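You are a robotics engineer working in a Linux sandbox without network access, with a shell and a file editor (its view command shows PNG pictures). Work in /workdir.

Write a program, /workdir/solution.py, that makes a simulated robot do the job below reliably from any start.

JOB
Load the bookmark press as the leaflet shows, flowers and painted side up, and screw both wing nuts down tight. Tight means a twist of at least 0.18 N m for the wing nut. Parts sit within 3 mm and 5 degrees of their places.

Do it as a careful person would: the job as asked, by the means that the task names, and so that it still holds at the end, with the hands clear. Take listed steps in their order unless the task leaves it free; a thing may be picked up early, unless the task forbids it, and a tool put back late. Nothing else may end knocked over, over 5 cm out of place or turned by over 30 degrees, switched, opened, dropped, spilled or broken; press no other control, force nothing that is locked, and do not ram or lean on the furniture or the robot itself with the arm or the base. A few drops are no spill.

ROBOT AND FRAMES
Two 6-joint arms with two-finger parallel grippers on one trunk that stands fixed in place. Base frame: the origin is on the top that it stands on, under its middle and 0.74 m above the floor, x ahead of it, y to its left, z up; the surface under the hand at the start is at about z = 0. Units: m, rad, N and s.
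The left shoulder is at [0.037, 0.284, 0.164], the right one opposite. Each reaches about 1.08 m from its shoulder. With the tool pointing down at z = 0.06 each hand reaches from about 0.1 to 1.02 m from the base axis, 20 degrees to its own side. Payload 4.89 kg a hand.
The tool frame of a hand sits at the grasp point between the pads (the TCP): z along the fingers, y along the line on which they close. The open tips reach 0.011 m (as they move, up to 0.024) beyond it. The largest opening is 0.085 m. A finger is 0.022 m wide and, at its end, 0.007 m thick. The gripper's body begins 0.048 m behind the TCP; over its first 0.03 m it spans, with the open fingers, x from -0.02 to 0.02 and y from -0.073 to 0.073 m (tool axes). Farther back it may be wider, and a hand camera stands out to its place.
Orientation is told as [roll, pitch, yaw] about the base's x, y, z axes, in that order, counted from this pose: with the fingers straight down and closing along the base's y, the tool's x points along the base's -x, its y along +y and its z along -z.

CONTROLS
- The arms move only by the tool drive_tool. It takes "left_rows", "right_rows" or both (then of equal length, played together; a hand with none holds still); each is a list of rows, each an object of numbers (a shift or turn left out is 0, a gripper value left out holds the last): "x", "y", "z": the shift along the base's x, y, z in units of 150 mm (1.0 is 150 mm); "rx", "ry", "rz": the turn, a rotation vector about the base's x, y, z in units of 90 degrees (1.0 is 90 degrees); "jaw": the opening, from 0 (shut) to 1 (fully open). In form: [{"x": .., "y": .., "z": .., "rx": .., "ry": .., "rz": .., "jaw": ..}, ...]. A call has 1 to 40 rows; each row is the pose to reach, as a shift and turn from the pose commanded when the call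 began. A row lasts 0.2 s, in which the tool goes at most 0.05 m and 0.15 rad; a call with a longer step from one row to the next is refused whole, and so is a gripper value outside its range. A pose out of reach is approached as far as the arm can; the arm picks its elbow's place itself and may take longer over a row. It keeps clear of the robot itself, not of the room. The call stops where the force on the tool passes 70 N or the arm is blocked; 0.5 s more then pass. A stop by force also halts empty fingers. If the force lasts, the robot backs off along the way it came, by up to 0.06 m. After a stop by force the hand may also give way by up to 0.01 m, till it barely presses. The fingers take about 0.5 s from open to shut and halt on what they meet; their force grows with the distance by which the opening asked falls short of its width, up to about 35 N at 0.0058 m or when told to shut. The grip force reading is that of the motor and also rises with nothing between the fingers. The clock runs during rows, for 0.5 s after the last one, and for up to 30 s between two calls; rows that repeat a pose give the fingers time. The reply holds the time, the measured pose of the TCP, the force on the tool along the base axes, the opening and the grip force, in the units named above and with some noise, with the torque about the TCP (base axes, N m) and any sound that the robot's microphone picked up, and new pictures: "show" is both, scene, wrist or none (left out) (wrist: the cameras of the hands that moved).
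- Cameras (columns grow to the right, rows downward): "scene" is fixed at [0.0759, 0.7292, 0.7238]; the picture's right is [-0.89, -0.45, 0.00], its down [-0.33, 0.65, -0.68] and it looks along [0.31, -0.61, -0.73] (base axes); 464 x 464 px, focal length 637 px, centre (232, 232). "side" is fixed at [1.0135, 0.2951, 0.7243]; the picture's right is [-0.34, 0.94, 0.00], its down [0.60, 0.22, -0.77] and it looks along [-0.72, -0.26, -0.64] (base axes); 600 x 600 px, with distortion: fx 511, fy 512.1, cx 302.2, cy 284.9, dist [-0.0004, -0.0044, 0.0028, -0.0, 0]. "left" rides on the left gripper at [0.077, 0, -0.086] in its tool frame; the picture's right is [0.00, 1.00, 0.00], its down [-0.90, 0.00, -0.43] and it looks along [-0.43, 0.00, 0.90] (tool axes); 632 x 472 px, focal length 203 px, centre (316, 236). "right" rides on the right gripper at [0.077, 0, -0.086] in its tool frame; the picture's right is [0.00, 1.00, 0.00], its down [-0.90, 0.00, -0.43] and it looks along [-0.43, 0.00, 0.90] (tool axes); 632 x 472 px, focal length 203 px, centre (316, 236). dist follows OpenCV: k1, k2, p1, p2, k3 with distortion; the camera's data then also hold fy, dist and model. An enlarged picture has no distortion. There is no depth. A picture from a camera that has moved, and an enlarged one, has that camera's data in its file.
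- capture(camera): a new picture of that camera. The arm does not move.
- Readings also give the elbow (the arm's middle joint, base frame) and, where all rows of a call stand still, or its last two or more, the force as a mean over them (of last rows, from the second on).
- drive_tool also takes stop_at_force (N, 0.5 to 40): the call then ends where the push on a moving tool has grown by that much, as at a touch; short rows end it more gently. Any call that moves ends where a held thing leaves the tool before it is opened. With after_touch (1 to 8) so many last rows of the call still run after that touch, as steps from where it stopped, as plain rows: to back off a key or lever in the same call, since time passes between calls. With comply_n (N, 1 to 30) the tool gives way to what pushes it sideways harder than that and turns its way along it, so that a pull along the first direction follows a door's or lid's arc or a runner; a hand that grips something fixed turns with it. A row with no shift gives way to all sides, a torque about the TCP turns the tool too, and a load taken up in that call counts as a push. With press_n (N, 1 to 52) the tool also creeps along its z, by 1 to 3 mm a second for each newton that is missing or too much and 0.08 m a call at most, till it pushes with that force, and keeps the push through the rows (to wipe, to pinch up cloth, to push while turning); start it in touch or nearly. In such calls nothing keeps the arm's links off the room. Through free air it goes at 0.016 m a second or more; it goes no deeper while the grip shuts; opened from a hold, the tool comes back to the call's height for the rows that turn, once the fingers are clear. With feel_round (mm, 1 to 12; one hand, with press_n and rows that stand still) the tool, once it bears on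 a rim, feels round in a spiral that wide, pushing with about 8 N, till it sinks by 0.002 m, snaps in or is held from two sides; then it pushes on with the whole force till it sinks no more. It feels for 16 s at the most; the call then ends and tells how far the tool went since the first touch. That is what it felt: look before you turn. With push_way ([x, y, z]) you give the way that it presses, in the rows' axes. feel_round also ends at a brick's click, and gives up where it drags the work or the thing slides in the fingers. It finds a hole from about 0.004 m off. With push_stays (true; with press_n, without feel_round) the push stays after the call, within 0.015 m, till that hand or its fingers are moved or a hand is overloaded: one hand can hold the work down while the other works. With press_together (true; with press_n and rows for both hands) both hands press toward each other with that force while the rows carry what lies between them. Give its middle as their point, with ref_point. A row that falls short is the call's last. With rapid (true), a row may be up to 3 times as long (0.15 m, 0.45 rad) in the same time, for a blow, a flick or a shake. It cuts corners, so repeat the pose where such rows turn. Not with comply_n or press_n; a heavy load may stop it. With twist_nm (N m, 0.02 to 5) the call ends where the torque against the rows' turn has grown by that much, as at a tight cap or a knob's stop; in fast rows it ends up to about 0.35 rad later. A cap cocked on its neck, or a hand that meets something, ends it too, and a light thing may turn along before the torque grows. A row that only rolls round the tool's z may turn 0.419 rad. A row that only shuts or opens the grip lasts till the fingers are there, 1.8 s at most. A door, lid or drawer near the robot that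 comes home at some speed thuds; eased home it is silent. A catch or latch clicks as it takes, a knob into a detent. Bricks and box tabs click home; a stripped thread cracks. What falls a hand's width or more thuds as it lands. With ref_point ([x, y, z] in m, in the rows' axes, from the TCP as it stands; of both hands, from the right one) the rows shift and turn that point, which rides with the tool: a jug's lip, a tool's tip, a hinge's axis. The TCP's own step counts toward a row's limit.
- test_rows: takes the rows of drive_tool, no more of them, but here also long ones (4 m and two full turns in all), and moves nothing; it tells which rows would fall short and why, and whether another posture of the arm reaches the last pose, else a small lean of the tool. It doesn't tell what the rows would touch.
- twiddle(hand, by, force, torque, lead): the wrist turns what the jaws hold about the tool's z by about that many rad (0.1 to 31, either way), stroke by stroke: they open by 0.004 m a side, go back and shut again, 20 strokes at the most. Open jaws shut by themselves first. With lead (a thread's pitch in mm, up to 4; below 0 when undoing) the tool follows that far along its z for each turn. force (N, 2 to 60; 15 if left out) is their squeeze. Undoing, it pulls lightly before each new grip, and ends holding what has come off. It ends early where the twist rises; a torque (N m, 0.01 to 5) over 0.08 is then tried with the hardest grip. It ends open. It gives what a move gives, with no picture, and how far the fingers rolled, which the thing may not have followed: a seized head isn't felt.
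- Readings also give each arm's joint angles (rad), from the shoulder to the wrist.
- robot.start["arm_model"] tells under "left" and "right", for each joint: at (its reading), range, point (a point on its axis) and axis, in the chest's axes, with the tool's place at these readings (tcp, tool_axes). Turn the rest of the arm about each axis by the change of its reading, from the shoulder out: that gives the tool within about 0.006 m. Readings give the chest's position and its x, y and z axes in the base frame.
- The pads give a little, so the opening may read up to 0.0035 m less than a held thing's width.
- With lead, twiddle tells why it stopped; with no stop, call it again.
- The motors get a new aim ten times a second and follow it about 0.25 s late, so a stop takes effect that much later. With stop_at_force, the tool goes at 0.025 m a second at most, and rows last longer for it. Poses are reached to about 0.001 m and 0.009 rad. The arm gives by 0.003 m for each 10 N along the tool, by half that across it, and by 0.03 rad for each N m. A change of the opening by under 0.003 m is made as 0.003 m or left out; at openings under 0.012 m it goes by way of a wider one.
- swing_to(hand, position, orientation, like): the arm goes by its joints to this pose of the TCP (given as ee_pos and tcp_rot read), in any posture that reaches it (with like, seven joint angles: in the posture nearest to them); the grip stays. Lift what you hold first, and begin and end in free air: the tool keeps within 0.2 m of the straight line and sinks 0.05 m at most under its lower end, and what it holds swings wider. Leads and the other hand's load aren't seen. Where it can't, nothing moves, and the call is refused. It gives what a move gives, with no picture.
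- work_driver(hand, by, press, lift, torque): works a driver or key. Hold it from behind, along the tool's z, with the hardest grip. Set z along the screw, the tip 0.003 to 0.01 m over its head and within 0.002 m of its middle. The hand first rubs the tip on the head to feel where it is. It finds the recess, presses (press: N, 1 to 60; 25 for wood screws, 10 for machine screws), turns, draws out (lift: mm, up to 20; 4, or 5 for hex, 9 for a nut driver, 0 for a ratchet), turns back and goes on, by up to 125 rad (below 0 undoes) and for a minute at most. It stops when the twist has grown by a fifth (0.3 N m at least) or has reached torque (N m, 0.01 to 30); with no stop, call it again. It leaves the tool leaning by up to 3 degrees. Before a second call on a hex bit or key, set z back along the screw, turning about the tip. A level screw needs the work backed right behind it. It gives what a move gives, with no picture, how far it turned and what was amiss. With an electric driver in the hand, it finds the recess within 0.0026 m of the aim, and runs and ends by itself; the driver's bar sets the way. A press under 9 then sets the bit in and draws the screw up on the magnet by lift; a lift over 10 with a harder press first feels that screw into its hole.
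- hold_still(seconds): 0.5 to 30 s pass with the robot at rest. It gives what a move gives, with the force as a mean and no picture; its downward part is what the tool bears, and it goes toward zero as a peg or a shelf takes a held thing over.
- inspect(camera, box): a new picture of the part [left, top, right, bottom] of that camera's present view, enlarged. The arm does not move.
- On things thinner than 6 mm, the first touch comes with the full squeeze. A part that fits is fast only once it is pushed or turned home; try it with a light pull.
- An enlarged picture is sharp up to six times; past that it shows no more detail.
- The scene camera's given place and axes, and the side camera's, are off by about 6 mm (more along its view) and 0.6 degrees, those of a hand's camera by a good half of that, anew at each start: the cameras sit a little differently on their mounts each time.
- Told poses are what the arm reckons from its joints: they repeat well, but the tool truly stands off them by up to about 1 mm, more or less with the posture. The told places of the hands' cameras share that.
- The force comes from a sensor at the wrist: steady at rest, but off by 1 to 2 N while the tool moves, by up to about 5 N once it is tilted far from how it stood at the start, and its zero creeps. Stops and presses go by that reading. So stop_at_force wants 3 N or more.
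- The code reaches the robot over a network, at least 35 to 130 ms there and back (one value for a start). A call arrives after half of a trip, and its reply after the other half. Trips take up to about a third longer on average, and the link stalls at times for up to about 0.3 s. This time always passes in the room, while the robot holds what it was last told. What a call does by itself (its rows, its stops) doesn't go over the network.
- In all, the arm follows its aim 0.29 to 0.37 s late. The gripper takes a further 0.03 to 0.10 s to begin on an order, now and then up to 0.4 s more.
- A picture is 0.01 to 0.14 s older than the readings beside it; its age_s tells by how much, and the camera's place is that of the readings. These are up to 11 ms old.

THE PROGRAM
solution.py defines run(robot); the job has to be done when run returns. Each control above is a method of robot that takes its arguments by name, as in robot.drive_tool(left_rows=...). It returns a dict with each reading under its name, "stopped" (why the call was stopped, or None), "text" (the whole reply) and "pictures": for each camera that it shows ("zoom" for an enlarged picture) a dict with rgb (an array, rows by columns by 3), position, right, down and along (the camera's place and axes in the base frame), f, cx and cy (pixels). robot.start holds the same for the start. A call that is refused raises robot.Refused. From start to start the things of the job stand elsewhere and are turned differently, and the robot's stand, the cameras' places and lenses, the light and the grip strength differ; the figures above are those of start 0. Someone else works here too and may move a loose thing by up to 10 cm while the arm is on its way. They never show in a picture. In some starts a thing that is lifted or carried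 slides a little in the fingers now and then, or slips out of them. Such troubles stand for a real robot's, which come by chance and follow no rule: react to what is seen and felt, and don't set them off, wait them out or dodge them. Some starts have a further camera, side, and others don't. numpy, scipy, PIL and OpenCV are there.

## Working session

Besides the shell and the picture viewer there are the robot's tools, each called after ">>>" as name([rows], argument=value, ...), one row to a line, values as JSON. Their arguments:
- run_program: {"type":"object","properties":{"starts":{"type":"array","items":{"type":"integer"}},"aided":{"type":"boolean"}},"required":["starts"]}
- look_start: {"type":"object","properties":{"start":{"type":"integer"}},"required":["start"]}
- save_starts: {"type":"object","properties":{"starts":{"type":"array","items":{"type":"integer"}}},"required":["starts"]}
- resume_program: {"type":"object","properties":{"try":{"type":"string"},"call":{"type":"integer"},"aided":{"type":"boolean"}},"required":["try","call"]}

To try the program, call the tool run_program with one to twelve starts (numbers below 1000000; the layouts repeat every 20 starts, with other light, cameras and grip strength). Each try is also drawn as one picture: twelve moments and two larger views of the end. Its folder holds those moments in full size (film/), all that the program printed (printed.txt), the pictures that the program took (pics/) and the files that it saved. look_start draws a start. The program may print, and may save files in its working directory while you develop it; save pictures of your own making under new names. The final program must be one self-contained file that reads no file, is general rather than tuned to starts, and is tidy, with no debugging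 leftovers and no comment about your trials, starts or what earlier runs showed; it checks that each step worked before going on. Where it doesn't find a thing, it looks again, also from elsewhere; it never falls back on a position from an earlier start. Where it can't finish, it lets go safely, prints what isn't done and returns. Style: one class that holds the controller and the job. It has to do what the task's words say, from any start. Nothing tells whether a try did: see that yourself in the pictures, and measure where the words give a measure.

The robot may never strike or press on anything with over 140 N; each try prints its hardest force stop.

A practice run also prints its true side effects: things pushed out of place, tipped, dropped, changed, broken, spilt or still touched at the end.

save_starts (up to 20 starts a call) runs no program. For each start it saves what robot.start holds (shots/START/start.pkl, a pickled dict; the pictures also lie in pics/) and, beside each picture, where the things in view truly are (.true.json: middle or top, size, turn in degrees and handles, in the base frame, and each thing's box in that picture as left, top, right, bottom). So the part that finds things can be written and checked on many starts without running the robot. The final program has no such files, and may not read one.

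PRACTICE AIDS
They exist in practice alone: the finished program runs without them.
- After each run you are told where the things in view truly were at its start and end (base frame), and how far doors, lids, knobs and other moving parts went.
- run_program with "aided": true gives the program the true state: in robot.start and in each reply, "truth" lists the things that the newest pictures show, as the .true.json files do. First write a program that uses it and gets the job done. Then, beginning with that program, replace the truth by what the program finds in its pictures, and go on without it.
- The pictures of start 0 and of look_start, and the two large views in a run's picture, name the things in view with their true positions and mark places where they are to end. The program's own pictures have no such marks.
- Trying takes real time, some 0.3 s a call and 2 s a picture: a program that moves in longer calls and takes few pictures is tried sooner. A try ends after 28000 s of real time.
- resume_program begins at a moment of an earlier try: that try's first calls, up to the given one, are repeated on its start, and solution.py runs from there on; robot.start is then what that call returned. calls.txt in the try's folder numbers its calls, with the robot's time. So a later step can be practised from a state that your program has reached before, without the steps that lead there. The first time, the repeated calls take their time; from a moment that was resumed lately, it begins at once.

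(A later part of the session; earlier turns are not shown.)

```bash
cd /workdir && sed -n 1,520p core.py
```

```text
"""Load the bookmark press in the leaflet's order and screw both wing nuts tight.

Poses are 4 x 4 matrices in the base frame. Things are found by matching the edges of their
shapes to the pictures of the hand cameras, which are calibrated on the sheets first.
"""
import contextlib
import functools
import itertools

import cv2
import numpy as np
from numpy.linalg import inv, norm
from scipy.optimize import least_squares
from scipy.spatial.transform import Rotation

DEG = np.pi / 180
UP = np.array([0.0, 0.0, 1.0])
DOWN = np.diag([-1.0, 1.0, -1.0])
SIDE = {"left": 1, "right": -1}
OTHER = {"left": "right", "right": "left"}
TABLE = np.array([[0, 0, 1, 0]])   # a solid is given by the planes that bound it

# The layers from the base up, as the leaflet shows them.
ORDER = ("card", "pansy blotter", "card", "daisy blotter", "card", "painted board")
THICKNESS = {"base": 0.020, "card": 0.004, "pansy blotter": 0.005, "daisy blotter": 0.005, "painted board": 0.012}
# Colours as (log red/green, log blue/green), counted from the table's wood.
TINT = {"base": (0.17, -0.19), "card": (0.055, -0.06), "pansy blotter": (-0.115, 0.16), "daisy blotter": (0.04, 0.26),
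        "painted board": (-0.68, 0.22), "steel": (-0.13, 0.22), "leaflet": (-0.09, 0.14)}

BOARD_TOP, RAIL_TOP = 0.009, 0.019
SHEET_WIDTH = 0.056
BOLT_X, BOLT_TOP, THREAD_PITCH = 0.078, 0.063, 0.001
NUT_SPAN, NUT_HEIGHT = 0.032, 0.018
WING_MM = [(4.5, 1.3), (12.2, 4.8), (12.9, 5.8), (16, 14.4), (15.9, 15.7), (15.1, 17.2), (13.8, 18), (9.3, 18),
           (8.2, 17.4), (7.5, 16.2), (4.5, 5.6)]
TWIST = 0.31       # N m, well over the 0.18 that counts as tight
HOLD_DOWN = 25     # N on the nut, so that the loose press does not turn along
TRAVEL_Z = 0.12
WALL_CORNER = (0.24, 0.6)   # a wall stands at the table's left edge: from this x on, and this far from its middle
SLACK = 0.008      # how much wider than a part the fingers open for it
NUT_OPENING = NUT_SPAN + SLACK
ARM_GIVE = (0.00015, 0.00015, 0.0003)   # m per N, with the fingers down

# Where the left hand looks from (x, y, z, yaw in degrees); the right hand mirrors it.
OVERVIEW = ((0.39, 0.15, 0.24, 0), (0.37, 0.33, 0.22, 0), (0.34, 0.26, 0.22, 110), (0.34, 0.26, 0.22, -110))
CLOSE_VIEWS = ((0.36, 0.27, 0.13, -110), (0.41, 0.24, 0.13, 0), (0.36, 0.27, 0.13, 110))
# How a sheet may lie: the height of its middle, and its slope along and across in degrees.
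LEANS = ((0.016, 0, 22), (0.032, 0, 18), (0.018, 8, 0), (0.038, 17, 0), (0.02, 0, 38), (0.035, 0, 38), (0.025, 10, 18),
         (0.025, 10, -18), (0.045, 28, 0), (0.025, 0, 54), (0.05, 0, 54), (0.028, 0, 70), (0.058, 0, 35))
LIES = [(z, 0, 0) for z in (0.025, 0.005, 0.045, 0.068)]
LIES += [(z, sign * along, sign * across) for z, along, across in LEANS for sign in (-1, 1)]
LIES += [(z, 0, 90) for z in (0.028, 0.04, 0.052, 0.064)]
# How a nut may lie: the slope of its bore and its roll about it, in degrees. The first is upright.
NUT_ATTITUDES = [(0, 0), (180, 0), *itertools.product((30, 55, 72, 90, 115, 135, 155), (0, -19, 19, -40, 40))]
# How far a fit may move a sheet (x, y, z, and about them) that lies at a known height, about so, or anyhow.
FLAT = (0.01, 0.01, 1e-5, 1e-4, 1e-4, 0.05)
STEADY = (0.01, 0.01, 0.004, 0.02, 0.03, 0.05)
LOOSE = (0.01, 0.01, 0.01, 0.2, 0.1, 0.05)


# ---------------------------------------------------------------- poses

def rot(vector):
    return cv2.Rodrigues(np.asarray(vector, float))[0]


def unrot(matrix):
    return Rotation.from_matrix(matrix).as_rotvec()


def wrap(angle):
    return (angle + np.pi) % (2 * np.pi) - np.pi


def frame(place=(0, 0, 0), axes=np.eye(3)):
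    pose = np.eye(4)
    pose[:3, :3], pose[:3, 3] = axes, place
    return pose


def level(x, y, z, yaw=0.0):
    return frame([x, y, z], rot(UP * yaw))


def tool_at(place, yaw=0.0, pitch=0.0, bank=0.0):
    """A pose with the fingers down; a positive pitch leans the hand so that its camera rises."""
    return frame(place, rot(UP * yaw) @ rot([bank, 0, 0]) @ rot([0, pitch, 0]) @ DOWN)


def apply(pose, points):
    return np.asarray(points, float) @ pose[:3, :3].T + pose[:3, 3]


def shifted(pose, by):
    return frame(pose[:3, 3] + by, pose[:3, :3])


def heading(pose):
    return np.arctan2(pose[1, 0], pose[0, 0])


def tilt(pose):
    return np.arccos(np.clip(pose[2, 2], -1, 1))


def gap(a, b):
    """Distance and angle between two poses."""
    return norm(a[:3, 3] - b[:3, 3]), norm(unrot(a[:3, :3] @ b[:3, :3].T))


def lean_and_yaw(tool):
    back = -tool[:3, 2]
    lean = np.cross(UP, back) * np.arctan2(norm(back[:2]), back[2]) / max(norm(back[:2]), 1e-12)
    return lean, heading(rot(-lean) @ tool[:3, :3] @ DOWN)


def between(start, goal, step, long_way=False):
    """Tool poses, one for each row, from start to goal."""
    (lean, yaw), (goal_lean, goal_yaw) = lean_and_yaw(start), lean_and_yaw(goal)
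    turn, shift = wrap(goal_yaw - yaw), goal[:3, 3] - start[:3, 3]
    turn -= long_way * 2 * np.pi * np.sign(turn)
    count = int(max(norm(shift) / step, (abs(turn) + norm(goal_lean - lean)) / 0.14)) + 1
    return [frame(start[:3, 3] + shift * t, rot(lean + (goal_lean - lean) * t) @ rot(UP * (yaw + turn * t)) @ DOWN)
            for t in np.arange(1, count + 1) / count]


# ---------------------------------------------------------------- shapes

def box(x0, x1, y0, y1):
    return np.array([[x0, y0], [x1, y0], [x1, y1], [x0, y1]])


def grid(xs, ys):
    return np.array([[x, y, 0] for x in xs for y in ys])


def circle(radius, x=0.0, corners=16):
    angles = np.arange(corners) * 2 * np.pi / corners
    return np.c_[x + radius * np.cos(angles), radius * np.sin(angles)]


def prism(polygon, low, high, spacing=None, place=np.eye(4), rims=(-1, 1)):
    """A convex prism as bounding planes and edge samples (point, tangent, both face normals, smoothness).

    With no height it is the rim of a hole; with no spacing it only hides things.
    """
    corner = np.c_[polygon, np.zeros(len(polygon))]
    side = np.roll(corner, -1, 0) - corner
    tangent = side / norm(side, axis=1, keepdims=True)
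    normal = np.cross(tangent, UP)
    planes = np.r_[np.c_[normal, -np.sum(normal * corner, 1)], [[0, 0, 1, -high], [0, 0, -1, low]]] @ inv(place)

    def fractions(length):
        count = max(1, round(length / spacing))
        return (np.arange(count) + 0.5) / count

    samples = []
    for i in range(len(corner) if spacing else 0):
        for rim in rims:
            start, wall = corner[i] + UP * (high if rim > 0 else low), normal[i] if high > low else UP * rim
            samples += [[start + t * side[i], tangent[i], wall, UP * rim, 0 * UP] for t in fractions(norm(side[i]))]
        if high > low:
            smooth = UP * (normal[i - 1] @ normal[i] > 0.3)
            samples += [[corner[i] + UP * (low + t * (high - low)), UP, normal[i - 1], normal[i], smooth]
                        for t in fractions(high - low)]
    edges = np.array(samples, float).reshape(-1, 5, 3)
    edges[:, :4] = edges[:, :4] @ place[:3, :3].T
    edges[:, 0] += place[:3, 3]
    return {"solids": [planes] if high > low else [], "edges": edges}


def join(*parts):
    return {"solids": [solid for part in parts for solid in part["solids"]],
            "edges": np.concatenate([part["edges"] for part in parts])}


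def solids_at(shape, pose):
    return [solid @ inv(pose) for solid in shape["solids"]]


def sheet_shape(kind):
    """A sheet; the origin is the middle of its top."""
    holes = [prism(circle(0.0036, x), 0, 0, 0.005, rims=[1]) for x in (-BOLT_X, BOLT_X)]
    return join(prism(box(-0.0949, 0.0949, -0.0279, 0.0279), -THICKNESS[kind], 0, 0.005), *holes)


def turned_over(kind, sheet):
    """The pose of the same sheet with its other side counted as the top."""
    return sheet @ frame(-THICKNESS[kind] * UP, rot([np.pi, 0, 0]))


def press_shape(top):
    """The base with its bolts and a stack that ends at this height; the origin is the middle of that top."""
    bottom = THICKNESS["base"] - top
    parts = [prism(circle(0.003, x, 8), 0, BOLT_TOP - top, 0.005, rims=[1]) for x in (-BOLT_X, BOLT_X)]
    parts += [prism(box(-0.0949, 0.0949, -0.0279, 0.0279), bottom, 0, 0.005)] if bottom < 0 else []
    return join(prism(box(-0.0998, 0.0998, -0.0348, 0.0348), -top, bottom - 0.0006, 0.005), *parts)


def rest_board_shape():
    """A board with two rails for three sheets; the origin is on the table, under the middle sheet."""
    rails = [prism(box(x - 0.004, x + 0.004, -0.12, 0.12), BOARD_TOP, RAIL_TOP, 0.01) for x in (-0.0525, 0.0525)]
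    return join(prism(box(-0.173, 0.107, -0.12, 0.12), 0, BOARD_TOP, 0.01), *rails)


def bolt_shape(length):
    """The free end of a bolt; the origin is the middle of its top."""
    return join(prism(circle(0.003), -length, -0.0008, 0.002, rims=[1]),
                prism(circle(0.0022), -0.0008, 0, 0.002, rims=[1]))


def nut_shape():
    """A wing nut about its middle: x from wing tip to wing tip, z from the boss to the wings."""
    wing, foot = np.array(WING_MM) / 1000 - [0, NUT_HEIGHT / 2], 0.0001 - NUT_HEIGHT / 2
    wings = [prism(wing, -0.0012, 0.0012, 0.0016, frame(axes=rot(UP * yaw) @ rot([np.pi / 2, 0, 0])))
             for yaw in (0, np.pi)]
    bore = [prism(circle(0.0035), z, z, 0.002, rims=[rim]) for z, rim in ((foot, -1), (-0.001, 1))]
    return join(prism(circle(0.0068, corners=24), foot, -0.001, 0.0016), *wings, *bore)


def finger_reach(opening):
    """How far the finger tips stand beyond the TCP."""
    return np.sqrt(0.05715 ** 2 - (opening / 2 - 0.0054) ** 2) - 0.0329


def finger_corners(opening):
    return np.array([[x, y * opening / 2, finger_reach(opening)] for x in (-0.011, 0.011) for y in (-1, 1)])


def gripper_shape(opening, spacing=None):
    tip, half = finger_reach(opening), opening / 2
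    parts = [prism(box(-0.04, 0.04, -0.045, 0.045), -0.15, -0.064, spacing)]
    for mirror in (level(0, 0, 0), level(0, 0, 0, np.pi)):
        parts += [prism(box(-0.012, 0.012, half, half + 0.009), tip - 0.04, tip + 0.001, spacing, mirror),
                  prism(box(-0.012, 0.012, half + 0.005, half + 0.016), tip - 0.04, tip - 0.008, spacing, mirror),
                  prism(box(-0.02, 0.02, min(half, 0.01 + opening / 5), half + 0.03), -0.09, tip - 0.04, spacing, mirror)]
    return join(*parts)


@functools.cache
def gripper_points(opening):
    """Points on the gripper's edges and on the ends of its fingers."""
    ends = grid(np.linspace(-0.012, 0.012, 7), np.outer((-1, 1), opening / 2 + np.array([0, 0.0045, 0.009])).ravel())
    return np.r_[gripper_shape(opening, 0.006)["edges"][:, 0] - 0.001 * UP, ends + finger_reach(opening) * UP]


def room(points, solids):
    """About the least distance from points to solids; below zero if they cut in."""
    return min((points @ solid[:, :3].T + solid[:, 3]).max(1).min() for solid in solids)


def lift_over(points, solids):
    """How far points have to rise to be above solids that stand on the table."""
    roofs = [solid[solid[:, 2] > -0.01] for solid in solids]
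    return max((-(points @ roof[:, :3].T + roof[:, 3]) / np.maximum(roof[:, 2], 1e-6)).min(1).max() for roof in roofs)


def hidden(eye, points, solids):
    """Which points have a solid between them and the eye."""
    covered = np.zeros(len(points), bool)
    for solid in solids:
        a, b = points @ solid[:, :3].T + solid[:, 3] + 1e-4, solid[:, :3] @ eye + solid[:, 3] + 1e-4
        crossing = a / (a - b + 1e-15)
        enter = np.where((a > 0) & (b <= 0), crossing, 0).max(1)
        leave = np.where((a <= 0) & (b > 0), crossing, 1).min(1)
        covered |= (enter < leave) & ~((a > 0) & (b > 0)).any(1)
    return covered


def outline(shape, pose, eye):
    """The points and tangents of the edges that a shape turns to the eye."""
    edges, eye = shape["edges"], apply(inv(pose), eye)
    one, other = (np.sum(edges[:, k] * (eye - edges[:, 0]), 1) > 0 for k in (2, 3))
    edges = edges[np.where(edges[:, 4, 2] > 0, one ^ other, one | other)]
    edges = edges[~hidden(eye, edges[:, 0], shape["solids"])]
    return apply(pose, edges[:, 0]), edges[:, 1] @ pose[:3, :3].T


# ---------------------------------------------------------------- pictures

def told_pose(picture):
    axes = np.column_stack([picture[key] for key in ("right", "down", "along")])
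    return frame(picture["position"], Rotation.from_matrix(axes).as_matrix())


def project(view, points):
    seen = apply(inv(view["camera"]), points)
    return view["centre"] + view["f"] * seen[..., :2] / np.maximum(seen[..., 2:], 1e-4)


def in_sight(view, points):
    pixels = project(view, points)
    inside = np.all((pixels > 2) & (pixels < np.array(view["image"].shape[1::-1]) - 3), 1)
    return inside & ~hidden(view["camera"][:3, 3], points, view["solids"])


def sample(image, pixels):
    return cv2.remap(image, pixels.astype(np.float32), None, cv2.INTER_LINEAR, borderMode=cv2.BORDER_REPLICATE)


def chroma(colours):
    logs = np.log(colours + 4)
    return logs[..., ::2] - logs[..., 1:2]


def top_view(view, middle, half, cell):
    """The picture redrawn on a level square (columns along x, rows along y), where it is valid, and its points."""
    steps = np.arange(-half, half + cell / 2, cell)
    points = np.stack(np.broadcast_arrays(middle[0] + steps[None], middle[1] + steps[:, None], middle[2]), -1)
    blur = int(cell * view["f"] / norm(view["camera"][:3, 3] - middle)) | 1
    image = sample(cv2.blur(view["image"], (blur, blur)), project(view, points))
    coarse = points[::3, ::3]
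    valid = in_sight(view, coarse.reshape(-1, 3)).reshape(coarse.shape[:2]).astype(np.uint8)
    valid = cv2.resize(valid, image.shape[1::-1], interpolation=cv2.INTER_NEAREST)
    return image, cv2.erode(valid, np.ones((3, 3))) > 0, points


def search(view, shape, guesses, radius, cell):
    """Slide guessed poses, all at one place, over the picture; yield the best matches first."""
    middle, eye = guesses[0][:3, 3], view["camera"][:3, 3]
    span, rim = int(radius / cell), int(1.15 * norm(shape["edges"][:, 0], axis=1).max() / cell) + 8
    image, valid, _ = top_view(view, middle, (span + rim) * cell, cell)
    image = np.log(cv2.GaussianBlur(image, (0, 0), 0.7) + 12)
    dx, dy = (cv2.Sobel(image, cv2.CV_32F, *order, scale=1 / 8) for order in ((1, 0), (0, 1)))
    slope = [norm(dx * float(np.cos(a)) + dy * float(np.sin(a)), axis=2) for a in np.arange(8) * np.pi / 8]
    contrast = [(slope[k] - slope[k - 4]) / (slope[k] + slope[k - 4] + 0.04) for k in range(8)]
    contrast = [np.where(valid, cv2.dilate(c, np.ones((2, 2))), np.float32(0.1)) for c in contrast]

    def cells(points):
        return (eye + (points - eye) * (middle[2] - eye[2]) / (points[:, 2:] - eye[2]) - middle)[:, :2] / cell

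    matches, size = [], 2 * span + 1
    for guess in guesses:
        points, tangents = outline(shape, guess, eye)
        along = cells(points + 1e-4 * tangents) - cells(points)
        ways = np.round(np.arctan2(along[:, 0], -along[:, 1]) * 8 / np.pi).astype(int) % 8
        total = np.zeros((size, size), np.float32)
        for (i, j), way in zip(np.clip(np.round(cells(points) + 0.5).astype(int) + rim, 0, 2 * rim), ways):
            total += contrast[way][j:j + size, i:i + size]
        peaks = (total == cv2.dilate(total, np.ones((9, 9)))) & (total > max(0.2 * len(points), 0.5 * total.max()))
        matches += [(total[j, i] / len(points), shifted(guess, [(i - span) * cell, (j - span) * cell, 0]))
                    for j, i in zip(*np.nonzero(peaks))]
    given = []
    for _, pose in sorted(matches, key=lambda match: -match[0])[:400]:
        if all(norm(pose[:3, 3] - old[:3, 3]) > 6 * cell or np.sum(pose[:3, :3] * old[:3, :3]) < 2.9 for old in given):
            given.append(pose)
            yield pose


def edge_offsets(view, points, tangents, reach):
    """For each edge point: how far off the picture's edge lies, its strength, in which direction, within what reach."""
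    pixels = project(view, points)
    along = project(view, points + 1e-4 * tangents) - pixels
    along /= norm(along, axis=1, keepdims=True) + 1e-12
    across = along[:, ::-1] * [-1, 1]
    way = np.stack([np.sum((project(view, points + 1e-4 * axis) - pixels) * across, 1) for axis in np.eye(3)], 1) / 1e-4
    scale = norm(way, axis=1) + 1e-9
    limit = np.maximum(reach * scale, 1.2)[:, None]
    steps = np.arange(-np.ceil(limit.max()) - 1.5, np.ceil(limit.max()) + 1.6, 0.5)
    profile = sum(sample(view["image"], (pixels + k * along)[:, None] + steps[:, None] * across[:, None])
                  for k in (-1, 0, 1)) / 3
    slope, steps = norm(profile[:, 2:] - profile[:, :-2], axis=2), steps[2:-2]
    before, here, after = slope[:, :-2], slope[:, 1:-1], slope[:, 2:]
    strength = here / (here + 0.025 * (profile.mean((1, 2))[:, None] + 40))
    strength *= (here >= before) & (here > after) & (np.abs(steps) <= limit)
    best = np.arange(len(points)), (strength ** 2 * np.exp(-(steps / limit) ** 2)).argmax(1)
    fraction = 0.25 * (after - before)[best] / ((2 * here - before - after)[best] + 1e-9)
    offset = steps[best[1]] + np.clip(fraction, -0.25, 0.25)
    return offset / scale, strength[best], way / scale[:, None], limit[:, 0] / scale


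def fit(views, shape, guess, freedom, reach=0.003):
    """Pull a shape onto the pictures' edges, moving about as much as freedom allows in its own six axes.

    Returns the pose and how well the edges bear it out, from 0 to 1.
    """
    pose, prior = guess, np.kron(np.eye(2), guess[:3, :3].T) / np.array(freedom)[:, None]
    for reach in np.geomspace(reach, 0.0004, 7):
        rows = [prior]
        wanted = [prior @ np.r_[guess[:3, 3] - pose[:3, 3], unrot(guess[:3, :3] @ pose[:3, :3].T)]]
        support, share = [], 0
        for view in views:
            points, tangents = outline(shape, pose, view["camera"][:3, 3])
            seen = in_sight(view, points)
            if seen.sum() < 8:
                continue
            offset, strength, way, limit = edge_offsets(view, points[seen], tangents[seen], reach)
            weight = strength / np.hypot(limit, 3 * offset)
            rows.append(np.c_[way, np.cross(points[seen] - pose[:3, 3], way)] * weight[:, None])
            wanted.append(offset * weight)
            support.append(strength * np.exp(-(1.5 * offset / limit) ** 2))
            share = max(share, seen.mean())
        if not support:
            return guess, 0.0
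        change = np.linalg.lstsq(np.vstack(rows), np.concatenate(wanted), rcond=None)[0]
        pose = frame(pose[:3, 3] + change[:3], rot(change[3:]) @ pose[:3, :3])
    return pose, np.concatenate(support).mean() * min(1, share / 0.4)


def distinct(sheets):
    """Of (pose, support) pairs, the best one for each sheet."""
    kept = []
    for pose, support in sorted(sheets, key=lambda sheet: -sheet[1]):
        if all(np.any(np.abs(apply(inv(old), pose[:3, 3]))[:2] > (0.15, 0.04)) for old, _ in kept):
            kept.append((pose, support))
    return kept


class BookmarkPress:
    """Drives both arms through the job. A step that did not work raises RuntimeError and is tried anew."""

    def __init__(self, robot):
        self.robot, self.now = robot, robot.start
        self.arms = robot.start["arm_model"]
        self.shapes = {kind: sheet_shape(kind) for kind in ORDER}
        self.shapes.update({"press": press_shape(THICKNESS["base"]), "rest board": rest_board_shape()})
        self.nut = nut_shape()
        self.mount = {hand: inv(self.pose(hand)) @ told_pose(robot.start["pictures"][hand]) for hand in SIDE}
        self.wood = {}            # the table's colour in each camera
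        self.leaflet = None       # the middle of its foot
        self.stand = []           # the solid that the leaflet and its stand fill
        self.middle = 0.0         # y of the table's middle
        self.press = None
        self.places = {}          # kind: where the loose sheets of that kind were seen
        self.boards = {}          # hand: the pose of the rest board on its side
        self.stack = ["base"]
        self.nuts = []            # the ends of the press (-1, 1) whose bolts bear a nut
        self.tight = set()
        self.active = "left"
        self.free_rails = []      # poses on the rails that sheets have been taken from
        self.load = {}            # hand: the widths of what it holds, its pose in the tool's frame and where it may rest
        self.misses = []          # the tool's poses in the grips on a nut that have failed in a row
        self.decoys = []          # places where a nut seemed to lie, but did not
        self.last_place = None    # where the part in work was last seen, put or lost

    # ------------------------------------------------------------ readings and the arms' geometry

    def call(self, control, **arguments):
        try:
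            reply = getattr(self.robot, control)(**arguments)
        except self.robot.Refused as refusal:
            raise RuntimeError(f"{control} was refused: {refusal}") from refusal
        if "left_ee_pos" in reply:
            self.now = reply
        return reply

    def pose(self, hand):
        return frame(self.now[hand + "_ee_pos"], Rotation.from_euler("xyz", self.now[hand + "_tcp_rot"]).as_matrix() @ DOWN)

    def opening(self, hand):
        return float(np.clip(self.now[hand + "_grip_width"], 0, 0.085))

    def stack_top(self):
        return sum(THICKNESS[kind] for kind in self.stack)

    def forward(self, hand, angles):
        """The tool's pose and each joint's point and axis at these angles."""
        arm, link = self.arms[hand], frame(self.now["chest position"], np.transpose(self.now["chest axes"]))
        points, axes = [], []
        for point, axis, angle in zip(np.array(arm["point"]), np.array(arm["axis"]), angles - arm["at"]):
            points.append(apply(link, point))
            axes.append(link[:3, :3] @ axis)
            turn = rot(axis * angle)
            link = link @ frame(point - turn @ point, turn)
        return link @ frame(arm["tcp"], np.transpose(arm["tool_axes"])), np.array(points), np.array(axes)

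    def joints_for(self, hand, angles, goal):
        """The angles near these that put the tool at the goal, or None."""
        low, high = np.transpose(self.arms[hand]["range"])
        for _ in range(20):
            tool, points, axes = self.forward(hand, angles)
            miss = np.r_[goal[:3, 3] - tool[:3, 3], unrot(goal[:3, :3] @ tool[:3, :3].T)]
            if norm(miss) < 1e-3:
                return angles if np.all((angles > low + 0.02) & (angles < high - 0.02) | (low == high)) else None
            jacobian = np.vstack([np.cross(axes, tool[:3, 3] - points).T, axes.T])
            change = jacobian.T @ np.linalg.solve(jacobian @ jacobian.T + 1e-5 * np.eye(6), miss)
            angles = angles + change * min(1, 0.3 / np.abs(change).max())
        return None

    def clearance(self, hand, angles, opening):
        """The least room between the arm, as a set of balls, and the table, the room, the leaflet and the press."""
        tool, points, _ = self.forward(hand, angles)
        half = opening / 2
        fingers = [[0, s * (half + 0.005), z, radius] for s in (-1, 1) for z, radius in ((0.005, 0.009), (-0.02, 0.013))]
        body = [[0, s * y, z, 0.02] for s in (-1, 1) for y, z in ((half + 0.008, -0.045), (half / 2 + 0.032, -0.07))]
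        body += [[0, 0, z, 0.038] for z in (-0.095, -0.125, -0.16, -0.2)] + [[0, 0, -0.242, 0.058], [0.072, 0, -0.1, 0.03]]
        balls = np.array(fingers + body)
        centres = np.r_[apply(tool, balls[:, :3]), np.linspace(points[3], points[4], 5), points[5:6]]
        radii = np.r_[balls[:, 3], [0.06] * 6]
        x, y, z = centres.T
        wall = np.maximum(WALL_CORNER[0] - x, WALL_CORNER[1] + self.middle - y) - 1.25 * radii
        gaps = [(z - radii)[len(fingers):] - RAIL_TOP, 0.72 - np.abs(y) - radii, wall]
        gaps += [(centres @ solid[:, :3].T + solid[:, 3]).max(1) - radii for solid in self.stand]
        if self.press is not None:
            solid = solids_at(prism(box(-0.1, 0.1, -0.035, 0.035), 0, self.stack_top() + 0.012), self.press)[0]
            gaps.append(((centres @ solid[:, :3].T + solid[:, 3]).max(1) - radii)[len(fingers):])
        return np.concatenate(gaps).min()

    # ------------------------------------------------------------ moving

    def route(self, hand, goals, opening=None, step=0.04):
        """Row poses through the goals that keep within the joints' ranges and off the room, or None."""
        opening = self.opening(hand) if opening is None else opening
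        for long_way in (False, True):
            angles, path = np.array(self.now[hand + "_joint angles"]), [self.pose(hand)]
            least = min(0, self.clearance(hand, angles, opening) - 0.001)
            for goal in goals:
                high = min(path[-1][2, 3], goal[2, 3]) > TRAVEL_Z - 0.015
                legs = between(path[-1], goal, step, long_way and high and gap(path[-1], goal)[1] > 0.3)
                long_way = long_way and len(legs) < 22
                path += legs
            for pose in path[1:]:
                angles = self.joints_for(hand, angles, pose)
                if angles is None or self.clearance(hand, angles, opening) < least:
                    break
            else:
                return path[1:]
        return None

    @staticmethod
```

```bash
cd /workdir && sed -n 520,1020p core.py
```

```text
    @staticmethod
    def rows(start, path):
        rows, last = [], np.zeros(3)
        for pose in path:
            turn = unrot(pose[:3, :3] @ start[:3, :3].T)
            last = turn if norm(turn - last) < np.pi else turn * (1 - 2 * np.pi / norm(turn))
            move = np.r_[(pose[:3, 3] - start[:3, 3]) / 0.15, last / (np.pi / 2)]
            rows.append(dict(zip(("x", "y", "z", "rx", "ry", "rz"), move.tolist())))
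        return rows

    def from_base(self, place):
        """The level vector from the nearer arm's base to a place."""
        return min(((place - arm["point"][0]) * [1, 1, 0] for arm in self.arms.values()), key=norm)

    def plan(self, hand, goal, *further, opening=None):
        """A path over the things on the table to the goal, from which the further poses can be reached, or None."""
        def thinned(poses, count):
            return poses[::-1][::len(poses) // count + 1][::-1]

        start, outward = self.pose(hand), self.from_base(goal[:3, 3])
        rise, above = (shifted(pose, UP * max(0, TRAVEL_Z - pose[2, 3])) for pose in (start, goal))
        hub = tool_at([0.36, 0.18 * SIDE[hand], 0.25])
        margin = [shifted(pose, -0.005 * outward / norm(outward)) for pose in (above, goal)]
        for goals in ([rise, above, goal], [rise, hub, above, goal]):
            path = self.route(hand, goals + list(further), opening)
            if path:
                end = 1 + next(i for i, pose in enumerate(path) if max(gap(pose, goal)) < 1e-6)
                rows = self.rows(start, thinned(path[:end], 26) + margin + thinned(path[end:], 12))
                if not any("short" in key for key in self.call("test_rows", **{hand + "_rows": rows})):
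                    return path[:end]
        return None

    def follow(self, hand, path, **options):
        """Drive along a path; True if the call was stopped."""
        start, path = self.pose(hand), path + path[-1:]
        for i in range(0, len(path), 40):
            if self.call("drive_tool", **{hand + "_rows": self.rows(start, path[i:i + 40])}, **options)["stopped"]:
                return True
            start = path[i:i + 40][-1]
        distance, angle = gap(self.pose(hand), path[-1])
        if distance > 0.008 or angle > 0.05:
            raise RuntimeError(f"the {hand} hand fell short of its goal")
        return False

    def go(self, hand, path):
        if path is None:
            raise RuntimeError(f"the {hand} hand has no clear way")
        if self.follow(hand, path):
            raise RuntimeError(self.now["stopped"])

    def travel(self, hand, goal):
        self.go(hand, self.plan(hand, goal))

    def move(self, hand, goal):
        self.go(hand, self.route(hand, [goal]))

    def rise(self, hand, height):
        self.move(hand, shifted(self.pose(hand), UP * max(0, height - self.pose(hand)[2, 3])))

    def settle(self, hand, goal):
        """Move, then take out what the joints' play leaves over."""
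        for _ in range(4):
            self.move(hand, goal)
            distance, angle = gap(self.pose(hand), goal)
            if distance < 0.0003 and angle < 0.003:
                break

    def lower(self, hand, goal, gently=0.008, force=3):
        """Go straight to the goal, slowly at the end; True if a touch ended it."""
        start = self.pose(hand)
        near = shifted(goal, (start - goal)[:3, 3] * gently / max(gap(start, goal)[0], gently))
        return self.follow(hand, between(start, near, 0.004) + between(near, goal, 0.001), stop_at_force=force)

    def turn(self, hand, angle, pace, sink=0.0, **options):
        """Turn the hand about the vertical; True if the call was stopped."""
        steps = np.linspace(0, 1, int(abs(angle) / pace) + 2)[1:]
        rows = [{"rz": float(angle * t / (np.pi / 2)), "z": float(-sink * t / 0.15)} for t in steps]
        return bool(self.call("drive_tool", **{hand + "_rows": rows}, **options)["stopped"])

    def ease_off(self, hand):
        """Give way to the force on the hand, first upward and then sideways, so that it does not spring when it opens."""
        for ways in (UP, 1 - UP):
            give = ways * self.now[hand + "_ft_force"] * ARM_GIVE
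            if norm(give) > 0.0008:
                self.call("drive_tool", **{hand + "_rows": [dict(zip("xyz", (give / 0.15).tolist()))] * 2})

    def grip(self, hand, opening):
        self.call("drive_tool", **{hand + "_rows": [{"jaw": opening / 0.085}] * 2})
        return self.opening(hand)

    def park(self, hand, tucked=False):
        """Raise the hand out of the way; tucked in, the arm also leaves room for the other hand round its base."""
        side = SIDE[hand]
        rests = [tool_at([0.13, 0.15 * side, 0.64], -70 * DEG * side)] + [tool_at([0.38, 0.33 * side, 0.45])] * (not tucked)
        if all(gap(self.pose(hand), rest)[0] > 0.02 for rest in rests):
            self.travel(hand, rests[-1])

    def choose(self, hand, place=(0, 0)):
        """Give this hand the table, for work at this place."""
        self.park(OTHER[hand], place[0] < 0.3 and place[1] * SIDE[hand] < -0.1)
        self.active = hand
        return hand

    def hands_for(self, place):
        return sorted(SIDE, key=lambda hand: -SIDE[hand] * place[1] - 0.1 * (hand == self.active))

    def take_hold(self, hand, part, widths, rests=()):
        """Shut the fingers slowly on a part whose width is in this range, and lift it. Returns its pose in the hand."""
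        held, openings = inv(self.pose(hand)) @ part, np.arange(max(0, widths[0] - 0.003), self.opening(hand) - 0.003, 0.0034)
        self.call("drive_tool", **{hand + "_rows": [{"jaw": float(opening / 0.085)} for opening in openings[::-1]]})
        self.load[hand] = {"widths": widths, "held": held, "rests": [*rests, part]}
        self.check_grip(hand)
        self.rise(hand, TRAVEL_Z)
        self.check_grip(hand)
        return held

    def holds(self, hand):
        return hand in self.load and self.load[hand]["widths"][0] < self.opening(hand) < self.load[hand]["widths"][1]

    def check_grip(self, hand):
        if not self.holds(hand):
            raise RuntimeError(f"the {hand} hand does not hold its part")

    def release(self, hand):
        """Open the fingers clear of the part, and note where it is left."""
        self.last_place = apply(self.pose(hand), self.load.pop(hand)["held"][:3, 3])
        self.grip(hand, float(np.clip(self.opening(hand) + 0.014, 0.042, 0.085)))

    def put_back(self, hand):
        """Lower the held part onto the first of its resting places that the hand can reach."""
        for rest, turn in itertools.product(self.load[hand]["rests"], (0, np.pi)):
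            tool = rest @ level(0, 0, 0, turn) @ inv(self.load[hand]["held"])
            path = self.plan(hand, shifted(tool, 0.035 * UP), tool)
            if path:
                self.go(hand, path)
                self.lower(hand, tool, 0.02)
                return
        self.lower(hand, shifted(self.pose(hand), UP * (0.02 - self.pose(hand)[2, 3])))

    def let_go(self, hand):
        """Put down what the hand still holds, open and rise."""
        with contextlib.suppress(RuntimeError):
            if self.holds(hand):
                self.put_back(hand)
        if hand in self.load:
            self.release(hand)
        elif self.opening(hand) < 0.04:
            self.ease_off(hand)
            self.grip(hand, 0.042)
        self.rise(hand, TRAVEL_Z)

    def persist(self, tries, step, *arguments):
        """Do a step; after a mishap, free the hands and do it anew."""
        for left in reversed(range(tries)):
            try:
                return step(*arguments)
            except RuntimeError:
                for hand in SIDE:
                    with contextlib.suppress(RuntimeError):
                        self.let_go(hand)
                if not left:
                    raise

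    # ------------------------------------------------------------ looking

    def view(self, hand, picture):
        image, centre = picture["rgb"].astype(np.float32), np.array([picture["cx"], picture["cy"]]) - 0.5
        f = picture["f"]
        if picture.get("dist") is not None:
            lens, ideal = (np.array([[f, 0, centre[0]], [0, fy, centre[1]], [0, 0, 1]]) for fy in (picture["fy"], f))
            image = cv2.undistort(image, lens, np.array(picture["dist"], float), None, ideal)
        tool = self.pose(hand)
        return {"hand": hand, "image": cv2.GaussianBlur(image, (0, 0), 0.6), "f": f, "centre": centre,
                "camera": tool @ self.mount[hand], "solids": solids_at(gripper_shape(self.opening(hand)), tool) + self.stand}

    def look(self, hand):
        return self.view(hand, self.call("capture", camera=hand)["pictures"][hand])

    def magnify(self, view, point, size):
        """An enlarged picture of about this size (m) round a point."""
        whole = np.array(view["image"].shape[1::-1])
        pixels = np.ptp(project(view, point + size / 2 * np.r_[np.eye(3), -np.eye(3)]), axis=0).max()
        half = whole / 2 * np.clip(pixels / whole[1], 1 / 6, 0.9)
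        middle = np.clip(project(view, point), half + 1, whole - half - 1)
        reply = self.call("inspect", camera=view["hand"], box=np.r_[middle - half, middle + half].astype(int).tolist())
        zoom = self.view(view["hand"], reply["pictures"]["zoom"])
        return dict(zoom, image=cv2.GaussianBlur(zoom["image"], (0, 0), 0.8), solids=view["solids"])

    def survey(self, hand, stations):
        self.choose(hand)
        self.grip(hand, 0.085)
        views = []
        for x, y, z, yaw in stations:
            self.travel(hand, tool_at([x, y * SIDE[hand], z], yaw * DEG * SIDE[hand]))
            views.append(self.look(hand))
        return views

    def tints(self, view, points):
        """The colours at those of the points that are in sight."""
        seen = points[in_sight(view, points)]
        if not len(seen):
            return np.zeros((0, 2))
        return chroma(sample(view["image"], project(view, seen)[None])[0]) - self.wood.get(view["hand"], 0)

    def coloured(self, view, kind, points):
        tints, tolerance = self.tints(view, points), 0.035 + 0.12 * norm(TINT[kind]) + 0.06 * (kind == "base")
        return len(tints) > len(points) / 4 and norm(np.median(tints, 0) - TINT[kind]) < tolerance

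    def find_slabs(self, views, kind, guesses, radius, freedom):
        """(pose, support) of the sheets of this kind, or the press, near the guessed poses; the clearest first."""
        shape, face, found = self.shapes[kind], self.stack[-1] if kind == "press" else kind, []
        border = grid(np.linspace(-0.088, 0.088, 23), (-0.022, 0.022))
        for view in views:
            matches = (pose for pose in search(view, shape, guesses, radius, 0.002)
                       if self.coloured(view, face, apply(pose, border)))
            for match in itertools.islice(matches, 6):
                result = fit([view], shape, match, freedom, 0.004)
                found.append(fit(views, shape, result[0], freedom, 0.004) if views[1:] and result[1] > 0.35 else result)
        return distinct([(pose, support) for pose, support in found if support > (0.4 if kind == "press" else 0.46)])

    def any_way_round(self, views, kind, middle, radius, freedom, slope=0.0, bank=0.0):
        lean = frame(axes=rot([0, slope, 0]) @ rot([bank, 0, 0]))
        return self.find_slabs(views, kind, [level(*middle, yaw * DEG) @ lean for yaw in range(-87, 91, 3)], radius, freedom)

    def may_lie(self, sheet):
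        """Whether a sheet at this pose would be clear of the table and of the leaflet, which shows pictures of sheets."""
        return room(apply(sheet, grid((-0.088, 0, 0.088), (-0.021, 0.021))), [TABLE, *self.stand]) > 0

    def look_twice(self, place):
        """Yield two views of a place, from either side of it."""
        hand = self.choose(self.hands_for(place)[0])
        self.grip(hand, 0.085)
        y = np.clip(place[1], -0.4, 0.4)
        x = np.clip(place[0], np.interp(abs(y), (0.15, 0.3), (0.29, 0.35)), self.leaflet[0, 3] - 0.06)
        for yaw in sorted((-55 * DEG, 55 * DEG), key=lambda yaw: abs(yaw - lean_and_yaw(self.pose(hand))[1])):
            self.travel(hand, tool_at([x, y, 0.17], yaw))
            yield self.look(hand)

    def calibrate(self, hand, views, sheets):
        """Find how the camera sits, such that all its views agree on where the sheets lie."""
        marks = []
        for view, (index, (kind, pose)) in itertools.product(views, enumerate(sheets)):
            guesses = [pose @ level(0, 0, 0, yaw * DEG) for yaw in (0, -1.5, 1.5)]
            for seen, _ in self.find_slabs([view], kind, guesses, 0.02, STEADY)[:1]:
                points, tangents = outline(self.shapes[kind], seen, view["camera"][:3, 3])
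                shown = in_sight(view, points)
                offset, strength, way, _ = edge_offsets(view, points[shown], tangents[shown], 0.0004)
                marks.append((view["camera"], index, apply(inv(seen), points[shown]),
                              apply(inv(view["camera"]), points[shown] + way * offset[:, None]),
                              way @ view["camera"][:3, :3] * strength[:, None]))
        if len(marks) < 8:
            raise RuntimeError(f"the {hand} camera shows too few sheets to be calibrated")

        def unpack(values):
            return frame(values[:3], rot(values[3:6])), [
                level(pose[0, 3] + x, pose[1, 3] + y, RAIL_TOP + THICKNESS[kind], heading(pose) + yaw)
                for (kind, pose), (x, y, yaw) in zip(sheets, values[6:].reshape(-1, 3))]

        def misses(values):
            error, poses = unpack(values)
            return 1000 * np.concatenate([np.sum((apply(inv(camera @ error) @ poses[index], points) - seen) * way, 1)
                                          for camera, index, points, seen, way in marks] + [0.05 * values])

        result = least_squares(misses, np.zeros(6 + 3 * len(sheets)), loss="cauchy", f_scale=0.4, x_scale=0.001)
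        if np.median(np.abs(result.fun)) > 0.35:
            raise RuntimeError(f"the {hand} camera's views do not agree")
        error, poses = unpack(result.x)
        self.mount[hand] = self.mount[hand] @ error
        for view in views:
            view["camera"] = view["camera"] @ error
        return [(kind, pose) for (kind, _), pose in zip(sheets, poses)]

    def find_leaflet(self, views):
        """The foot of the leaflet: a long strip of paper with bare wood before and beside it."""
        cell, paper, count = 0.004, 0, 1e-3
        for view in views:
            image, valid, points = top_view(view, np.array([0.5, 0, 0]), 0.45, cell)
            tints = chroma(image) - self.wood[view["hand"]]
            paper, count = paper + valid * (tints @ TINT["leaflet"] > 0.5 * norm(TINT["leaflet"]) ** 2), count + valid
        pattern = np.zeros((125, 12), np.float32)
        pattern[10:115, :6], pattern[:, 6:], pattern[10:115, 6:] = -1, -1, 1
        match = cv2.filter2D((paper / count - 0.5).astype(np.float32), -1, pattern, borderType=cv2.BORDER_CONSTANT)
        match[np.abs(points[..., 0] - 0.5) > 0.13] = 0
        if match.max() < 0.25 * pattern.size:
            raise RuntimeError("the leaflet was not found")
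        x, y, _ = points.reshape(-1, 3)[match.argmax()]
        self.leaflet = level(x - cell, y, 0)
        wedge = prism(np.array([[0, 0], [0.2, 0], [0.2, 0.27], [0.155, 0.27]]), -0.22, 0.22)
        self.stand = solids_at(wedge, self.leaflet @ frame(axes=rot([np.pi / 2, 0, 0])))
        for view in views:
            view["solids"] = view["solids"] + self.stand

    def take_stock(self):
        """Look the table over: the leaflet, the sheets, the cameras' mounts and the press."""
        surveys = {hand: self.survey(hand, OVERVIEW + CLOSE_VIEWS) for hand in SIDE}
        overviews = [view for views in surveys.values() for view in views[:len(OVERVIEW)]]
        self.wood, self.places = {}, {kind: [] for kind in ORDER}
        for hand, views in surveys.items():
            table = grid(np.arange(0.14, 0.46, 0.01), SIDE[hand] * np.arange(-0.1, 0.45, 0.01))
            self.wood[hand] = np.median(np.vstack([self.tints(view, table) for view in views[:len(OVERVIEW)]]), 0)
        if self.leaflet is None:
            self.find_leaflet(overviews)
        for hand, views in surveys.items():
            sheets = []
            for view, kind in itertools.product(views[:2] + views[-2:-1], sorted(set(ORDER))):
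                middle = 0.34, 0.3 * SIDE[hand], RAIL_TOP + THICKNESS[kind]
                for pose, support in self.any_way_round([view], kind, middle, 0.24, STEADY):
                    if support > 0.57 and self.may_lie(pose) and all(gap(pose, old)[0] > 0.05 for _, old in sheets):
                        sheets.append((kind, pose))
            sheets = self.calibrate(hand, views, sheets)
            guesses = [pose @ level(0, y, -pose[2, 3]) for _, pose in sheets for y in (-0.084, 0, 0.084)]
            self.boards[hand] = max((fit(views, self.shapes["rest board"], guess, FLAT) for guess in guesses),
                                    key=lambda result: result[1])[0]
            for kind, pose in sheets:
                self.places[kind].append(pose)
        self.middle = np.mean([board[1, 3] for board in self.boards.values()])
        if not self.see_press(overviews[::len(OVERVIEW)]):
            raise RuntimeError("the press was not found")

    def see_press(self, views):
        """Find the press, about where it was or farther off; False if the views do not show it."""
        place = (0.32, self.middle) if self.press is None else self.press[:2, 3]
        found = [match for radius in (0.012, 0.06, 0.2)
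                 for match in self.any_way_round(views, "press", (*place, self.stack_top()), radius, FLAT)]
        for pose, _ in distinct(found)[:1]:
            yaw = 0 if self.press is None else heading(self.press)
            self.press = level(*pose[:2, 3], 0, yaw + wrap(2 * (heading(pose) - yaw)) / 2)
        return bool(found)

    def see_board(self, views, place):
        """Find the rest board at this place anew, as it may have shifted."""
        shape = self.shapes["rest board"]
        for hand, board in self.boards.items():
            if np.abs(apply(inv(board), place)).max() < 0.17:
                guesses = [board @ level(0, 0, 0, yaw * DEG) for yaw in range(-8, 9, 2)]
                starts = [board, *itertools.islice(search(views[0], shape, guesses, 0.03, 0.002), 3)]
                pose, support = max((fit(views, shape, start, FLAT) for start in starts), key=lambda result: result[1])
                self.boards[hand] = pose if support > 0.4 else board

    def bolt(self, end):
        return apply(self.press, [end * BOLT_X, 0, BOLT_TOP])

    def see_bolt(self, view, end):
        """The top of a bolt, from an enlarged picture; None if it is not where the press's pose puts it."""
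        shape, guess = bolt_shape(min(0.02, BOLT_TOP - self.stack_top() - 0.002)), frame(self.bolt(end))
        zoom = self.magnify(view, guess[:3, 3] - 0.005 * UP, 0.04)
        starts = [guess, *itertools.islice(search(zoom, shape, [guess], 0.003, 0.0003), 2)]
        pose, support = max((fit([zoom], shape, start, (0.003, 0.003) + (1e-5,) * 4, 0.001) for start in starts),
                            key=lambda result: result[1])
        return pose[:3, 3] if support > 0.42 else None

    def sight_bolts(self, hand, station, ends, see_load, heights):
        """Go to station(), which follows the press, and find the tops of these bolts from there.

        Where they do not show, the press is looked for anew, from these heights above the station in turn.
        Returns the tops and what see_load(view) makes of the held part.
        """
        for height in heights:
            self.travel(hand, shifted(station(), UP * height))
            view = self.look(hand)
            held = see_load(view)
            tops = [None if height else self.see_bolt(view, end) for end in ends]
            if all(top is not None for top in tops):
                return tops, held
            self.see_press([view])
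        raise RuntimeError("the bolts are not in sight")

    # ------------------------------------------------------------ the sheets

    def levelled(self, views, kind, sheet, support):
        """The sheet's pose, made exactly level if it seems to lie flat on the table, on a rest board or on the rails."""
        heights = apply(sheet, grid((-0.095, 0.095), (-0.028, 0.028)))[:, 2]
        tops = np.array([0, BOARD_TOP, RAIL_TOP]) + THICKNESS[kind]
        top = tops[np.abs(tops - heights.min()).argmin()]
        if np.abs(heights - top).max() < 0.012:
            flat, flat_support = fit(views, self.shapes[kind], level(*sheet[:2, 3], top, heading(sheet)), FLAT, 0.003)
            if flat_support > support - 0.1 or np.abs(heights - top).max() < 0.0025:
                return flat
        return sheet

    def flower_side(self, views, kind, sheet):
        """The sheet's pose with the flowers' side as its top, or None if no view shows either side."""
        sides = sorted((sheet, turned_over(kind, sheet)), key=tilt)
        if kind == "card":
            return sides[0]
        for side, other in (sides, sides[::-1]):
            face = apply(side, grid(np.linspace(-0.055, 0.055, 23), (-0.008, 0.008)))
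            tints = [self.tints(view, face) for view in views if apply(inv(side), view["camera"][:3, 3])[2] > 0.01]
            shares = [np.mean(norm(seen - TINT[kind], axis=1) > 0.3) for seen in tints if len(seen) > 20]
            if shares:
                return side if max(shares) > 0.2 else other
        return None

    def spot_sheet(self, views, kind, place, radius):
        """The pose of the sheet of this kind that is nearest to a place, however it lies, or None."""
        def possible(pose, support):
            afloat = room(apply(pose, self.shapes[kind]["edges"][:, 0]), [TABLE, *self.things()])
            face = self.flower_side(views, kind, pose)
            return self.may_lie(pose) and afloat < 0.012 and face is not None and (support > 0.56 or tilt(face) < 75 * DEG)

        found = []
        for z, slope, bank in LIES:
            matches = self.any_way_round(views, kind, (*place[:2], z), radius, LOOSE, slope * DEG, bank * DEG)
            found = distinct(found + [match for match in matches if possible(*match)])
            if any(support > 0.62 and norm(pose[:2, 3] - place[:2]) < 0.05 for pose, support in found):
                break
        found.sort(key=lambda sheet: norm(sheet[0][:2, 3] - place[:2]) - 0.3 * sheet[1])
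        return self.flower_side(views, kind, self.levelled(views, kind, *found[0])) if found else None

    def find_sheet(self, kind):
        """The pose of the sheet in work, looked for where it was last and then all over the table."""
        around = [np.array([0.35, self.middle + y, 0]) for y in (0, 0.3, -0.3)]
        for place in around if self.last_place is None else [self.last_place] + around:
            sheet = self.spot_sheet(list(self.look_twice(place)), kind, place, 0.16)
            if sheet is not None:
                self.last_place = sheet[:3, 3]
                return sheet
        raise RuntimeError(f"the {kind} was not found")

    def things(self):
        """The solids of the press, the rest boards and the sheets that still lie on them."""
        things = [(self.shapes["press"], shifted(self.press, UP * self.stack_top()))]
        things += [(self.shapes["rest board"], pose) for pose in self.boards.values()]
        things += [(self.shapes[kind], pose) for kind, poses in self.places.items() for pose in poses]
        return [solid for thing in things for solid in solids_at(*thing)]

    def clutter(self):
        return [TABLE, *self.stand, *self.things()]

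    def pinches(self, kind, sheet):
        """Yield the pinches on a sheet's long edges that the hand has room for, those in its middle first.

        Each is the tool's pose in the sheet's frame, with the open tips level with its top, and the width to grip.
        """
        solids, bank = self.clutter(), np.arcsin(sheet[2, 1])
        slants = (0, bank) if 0.1 < abs(bank) < 0.55 else (0,)
        for along, slant, turn in itertools.product((0.008, 0.028, 0.055, 0.08), slants, (0, np.pi)):
            width = SHEET_WIDTH * np.cos(slant) + THICKNESS[kind] * abs(np.sin(slant))
            tool = frame([along * np.cos(turn), 0, -THICKNESS[kind] / 2], rot([-slant, 0, 0]) @ rot(UP * turn) @ DOWN)
            edges = apply(inv(tool), grid([0], (-SHEET_WIDTH / 2, SHEET_WIDTH / 2)))
            tool = tool @ frame([0, 0, edges[:, 2].max() - finger_reach(width + SLACK)])
            if all(room(apply(sheet @ tool, gripper_points(width + SLACK) + depth * UP), solids) > -0.0005
                   for depth in (0.002, -0.015, -0.03, -0.045)):
                yield tool, width

    def strokes(self, kind, sheet):
        """(tool's pose, shift) of the free strokes that would move a sheet: to a pinch, or else into the open.

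        A sheet that lies flat is drawn along by its face; one that leans is pushed by an end or its upper edge.
        """
        solids, lean, strokes = self.stand + self.things(), np.sign(sheet[2, 1]) * (abs(sheet[2, 1]) > 0.1), []
        face = apply(sheet, grid(np.linspace(-0.092, 0.092, 13), np.linspace(-0.025, 0.025, 5)))
        edges = (0, 180) if abs(sheet[2, 1]) > 0.72 else (0, 180, -90 * lean)
        for angle in np.array(edges if lean else range(0, 360, 30)) * DEG:
            way, tips, yaw = rot(UP * (heading(sheet) + angle))[:, 0], sheet[:3, 3], heading(sheet) + np.pi / 2
            if lean:
                edge = [-0.095 * np.cos(angle), -0.028 * np.sin(angle) - 0.008 * lean * np.cos(angle) ** 2, 0]
                tips, yaw = apply(sheet, edge) - 0.015 * way - 0.002 * UP, heading(sheet) + angle
            tool, before = tool_at(tips + UP * finger_reach(0.012), yaw), None
            for far in np.arange(0, 0.125, 0.01):
                goal, moved = shifted(sheet, far * way), np.r_[face + UP * 0.002, apply(tool, gripper_points(0.012))]
                if room(moved + far * way, solids) < -0.001 or goal[0, 3] < min(0.21, sheet[0, 3]):
                    break
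                along = next((abs(pinch[0, 3]) for pinch, _ in self.pinches(kind, goal)), None)
                if None not in (along, before):
                    strokes.append((far + 1.5 * max(along, before), tool, (far + 0.004) * way))
                elif far > 0.015:
                    spaces = [min(room(point[None] * [1, 1, 0], solids), 0.03) for point in face[::2] + far * way]
                    strokes.append((1 - np.mean(spaces), tool, (far + 0.004) * way))
                before = along
        return [stroke[1:] for stroke in sorted(strokes, key=lambda stroke: stroke[0])]

    def draw_clear(self, kind, sheet):
        """Move a sheet that the fingers cannot get at, with the first of the strokes that a hand can make."""
        place, strokes = sheet[:3, 3], self.strokes(kind, sheet)[:35]
        for hand, (tool, shift), turn in itertools.product(self.hands_for(place), strokes, (0, np.pi)):
            tool = tool @ level(0, 0, 0, turn)
            path = self.plan(self.choose(hand, place), shifted(tool, 0.03 * UP), tool, shifted(tool, shift), opening=0.012)
            if path:
                break
        else:
            raise RuntimeError(f"the {kind} is out of reach")
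        self.grip(hand, 0.012)
        self.go(hand, path)
        touched = self.lower(hand, shifted(tool, -0.004 * UP))
        if abs(sheet[2, 1]) > 0.1:
            self.move(hand, shifted(self.pose(hand), 0.001 * touched * UP))
            self.follow(hand, between(self.pose(hand), shifted(self.pose(hand), shift), 0.003), stop_at_force=4)
        elif touched:
            stroke = [self.pose(hand)] * 4 + between(self.pose(hand), shifted(self.pose(hand), shift), 0.003)
            self.call("drive_tool", **{hand + "_rows": self.rows(stroke[0], stroke)}, press_n=4)
        self.last_place = place + shift / 2
        self.rise(hand, TRAVEL_Z)

    def take_sheet(self, kind, sheet):
        """Pinch a sheet and lift it. Returns the hand and the sheet's pose in the tool's frame.

        The open finger tips feel whether there is room beside the sheet; if there is none, it is drawn clear.
        """
        def pinch(depth):
            return sheet @ tool @ frame(depth * UP)
```

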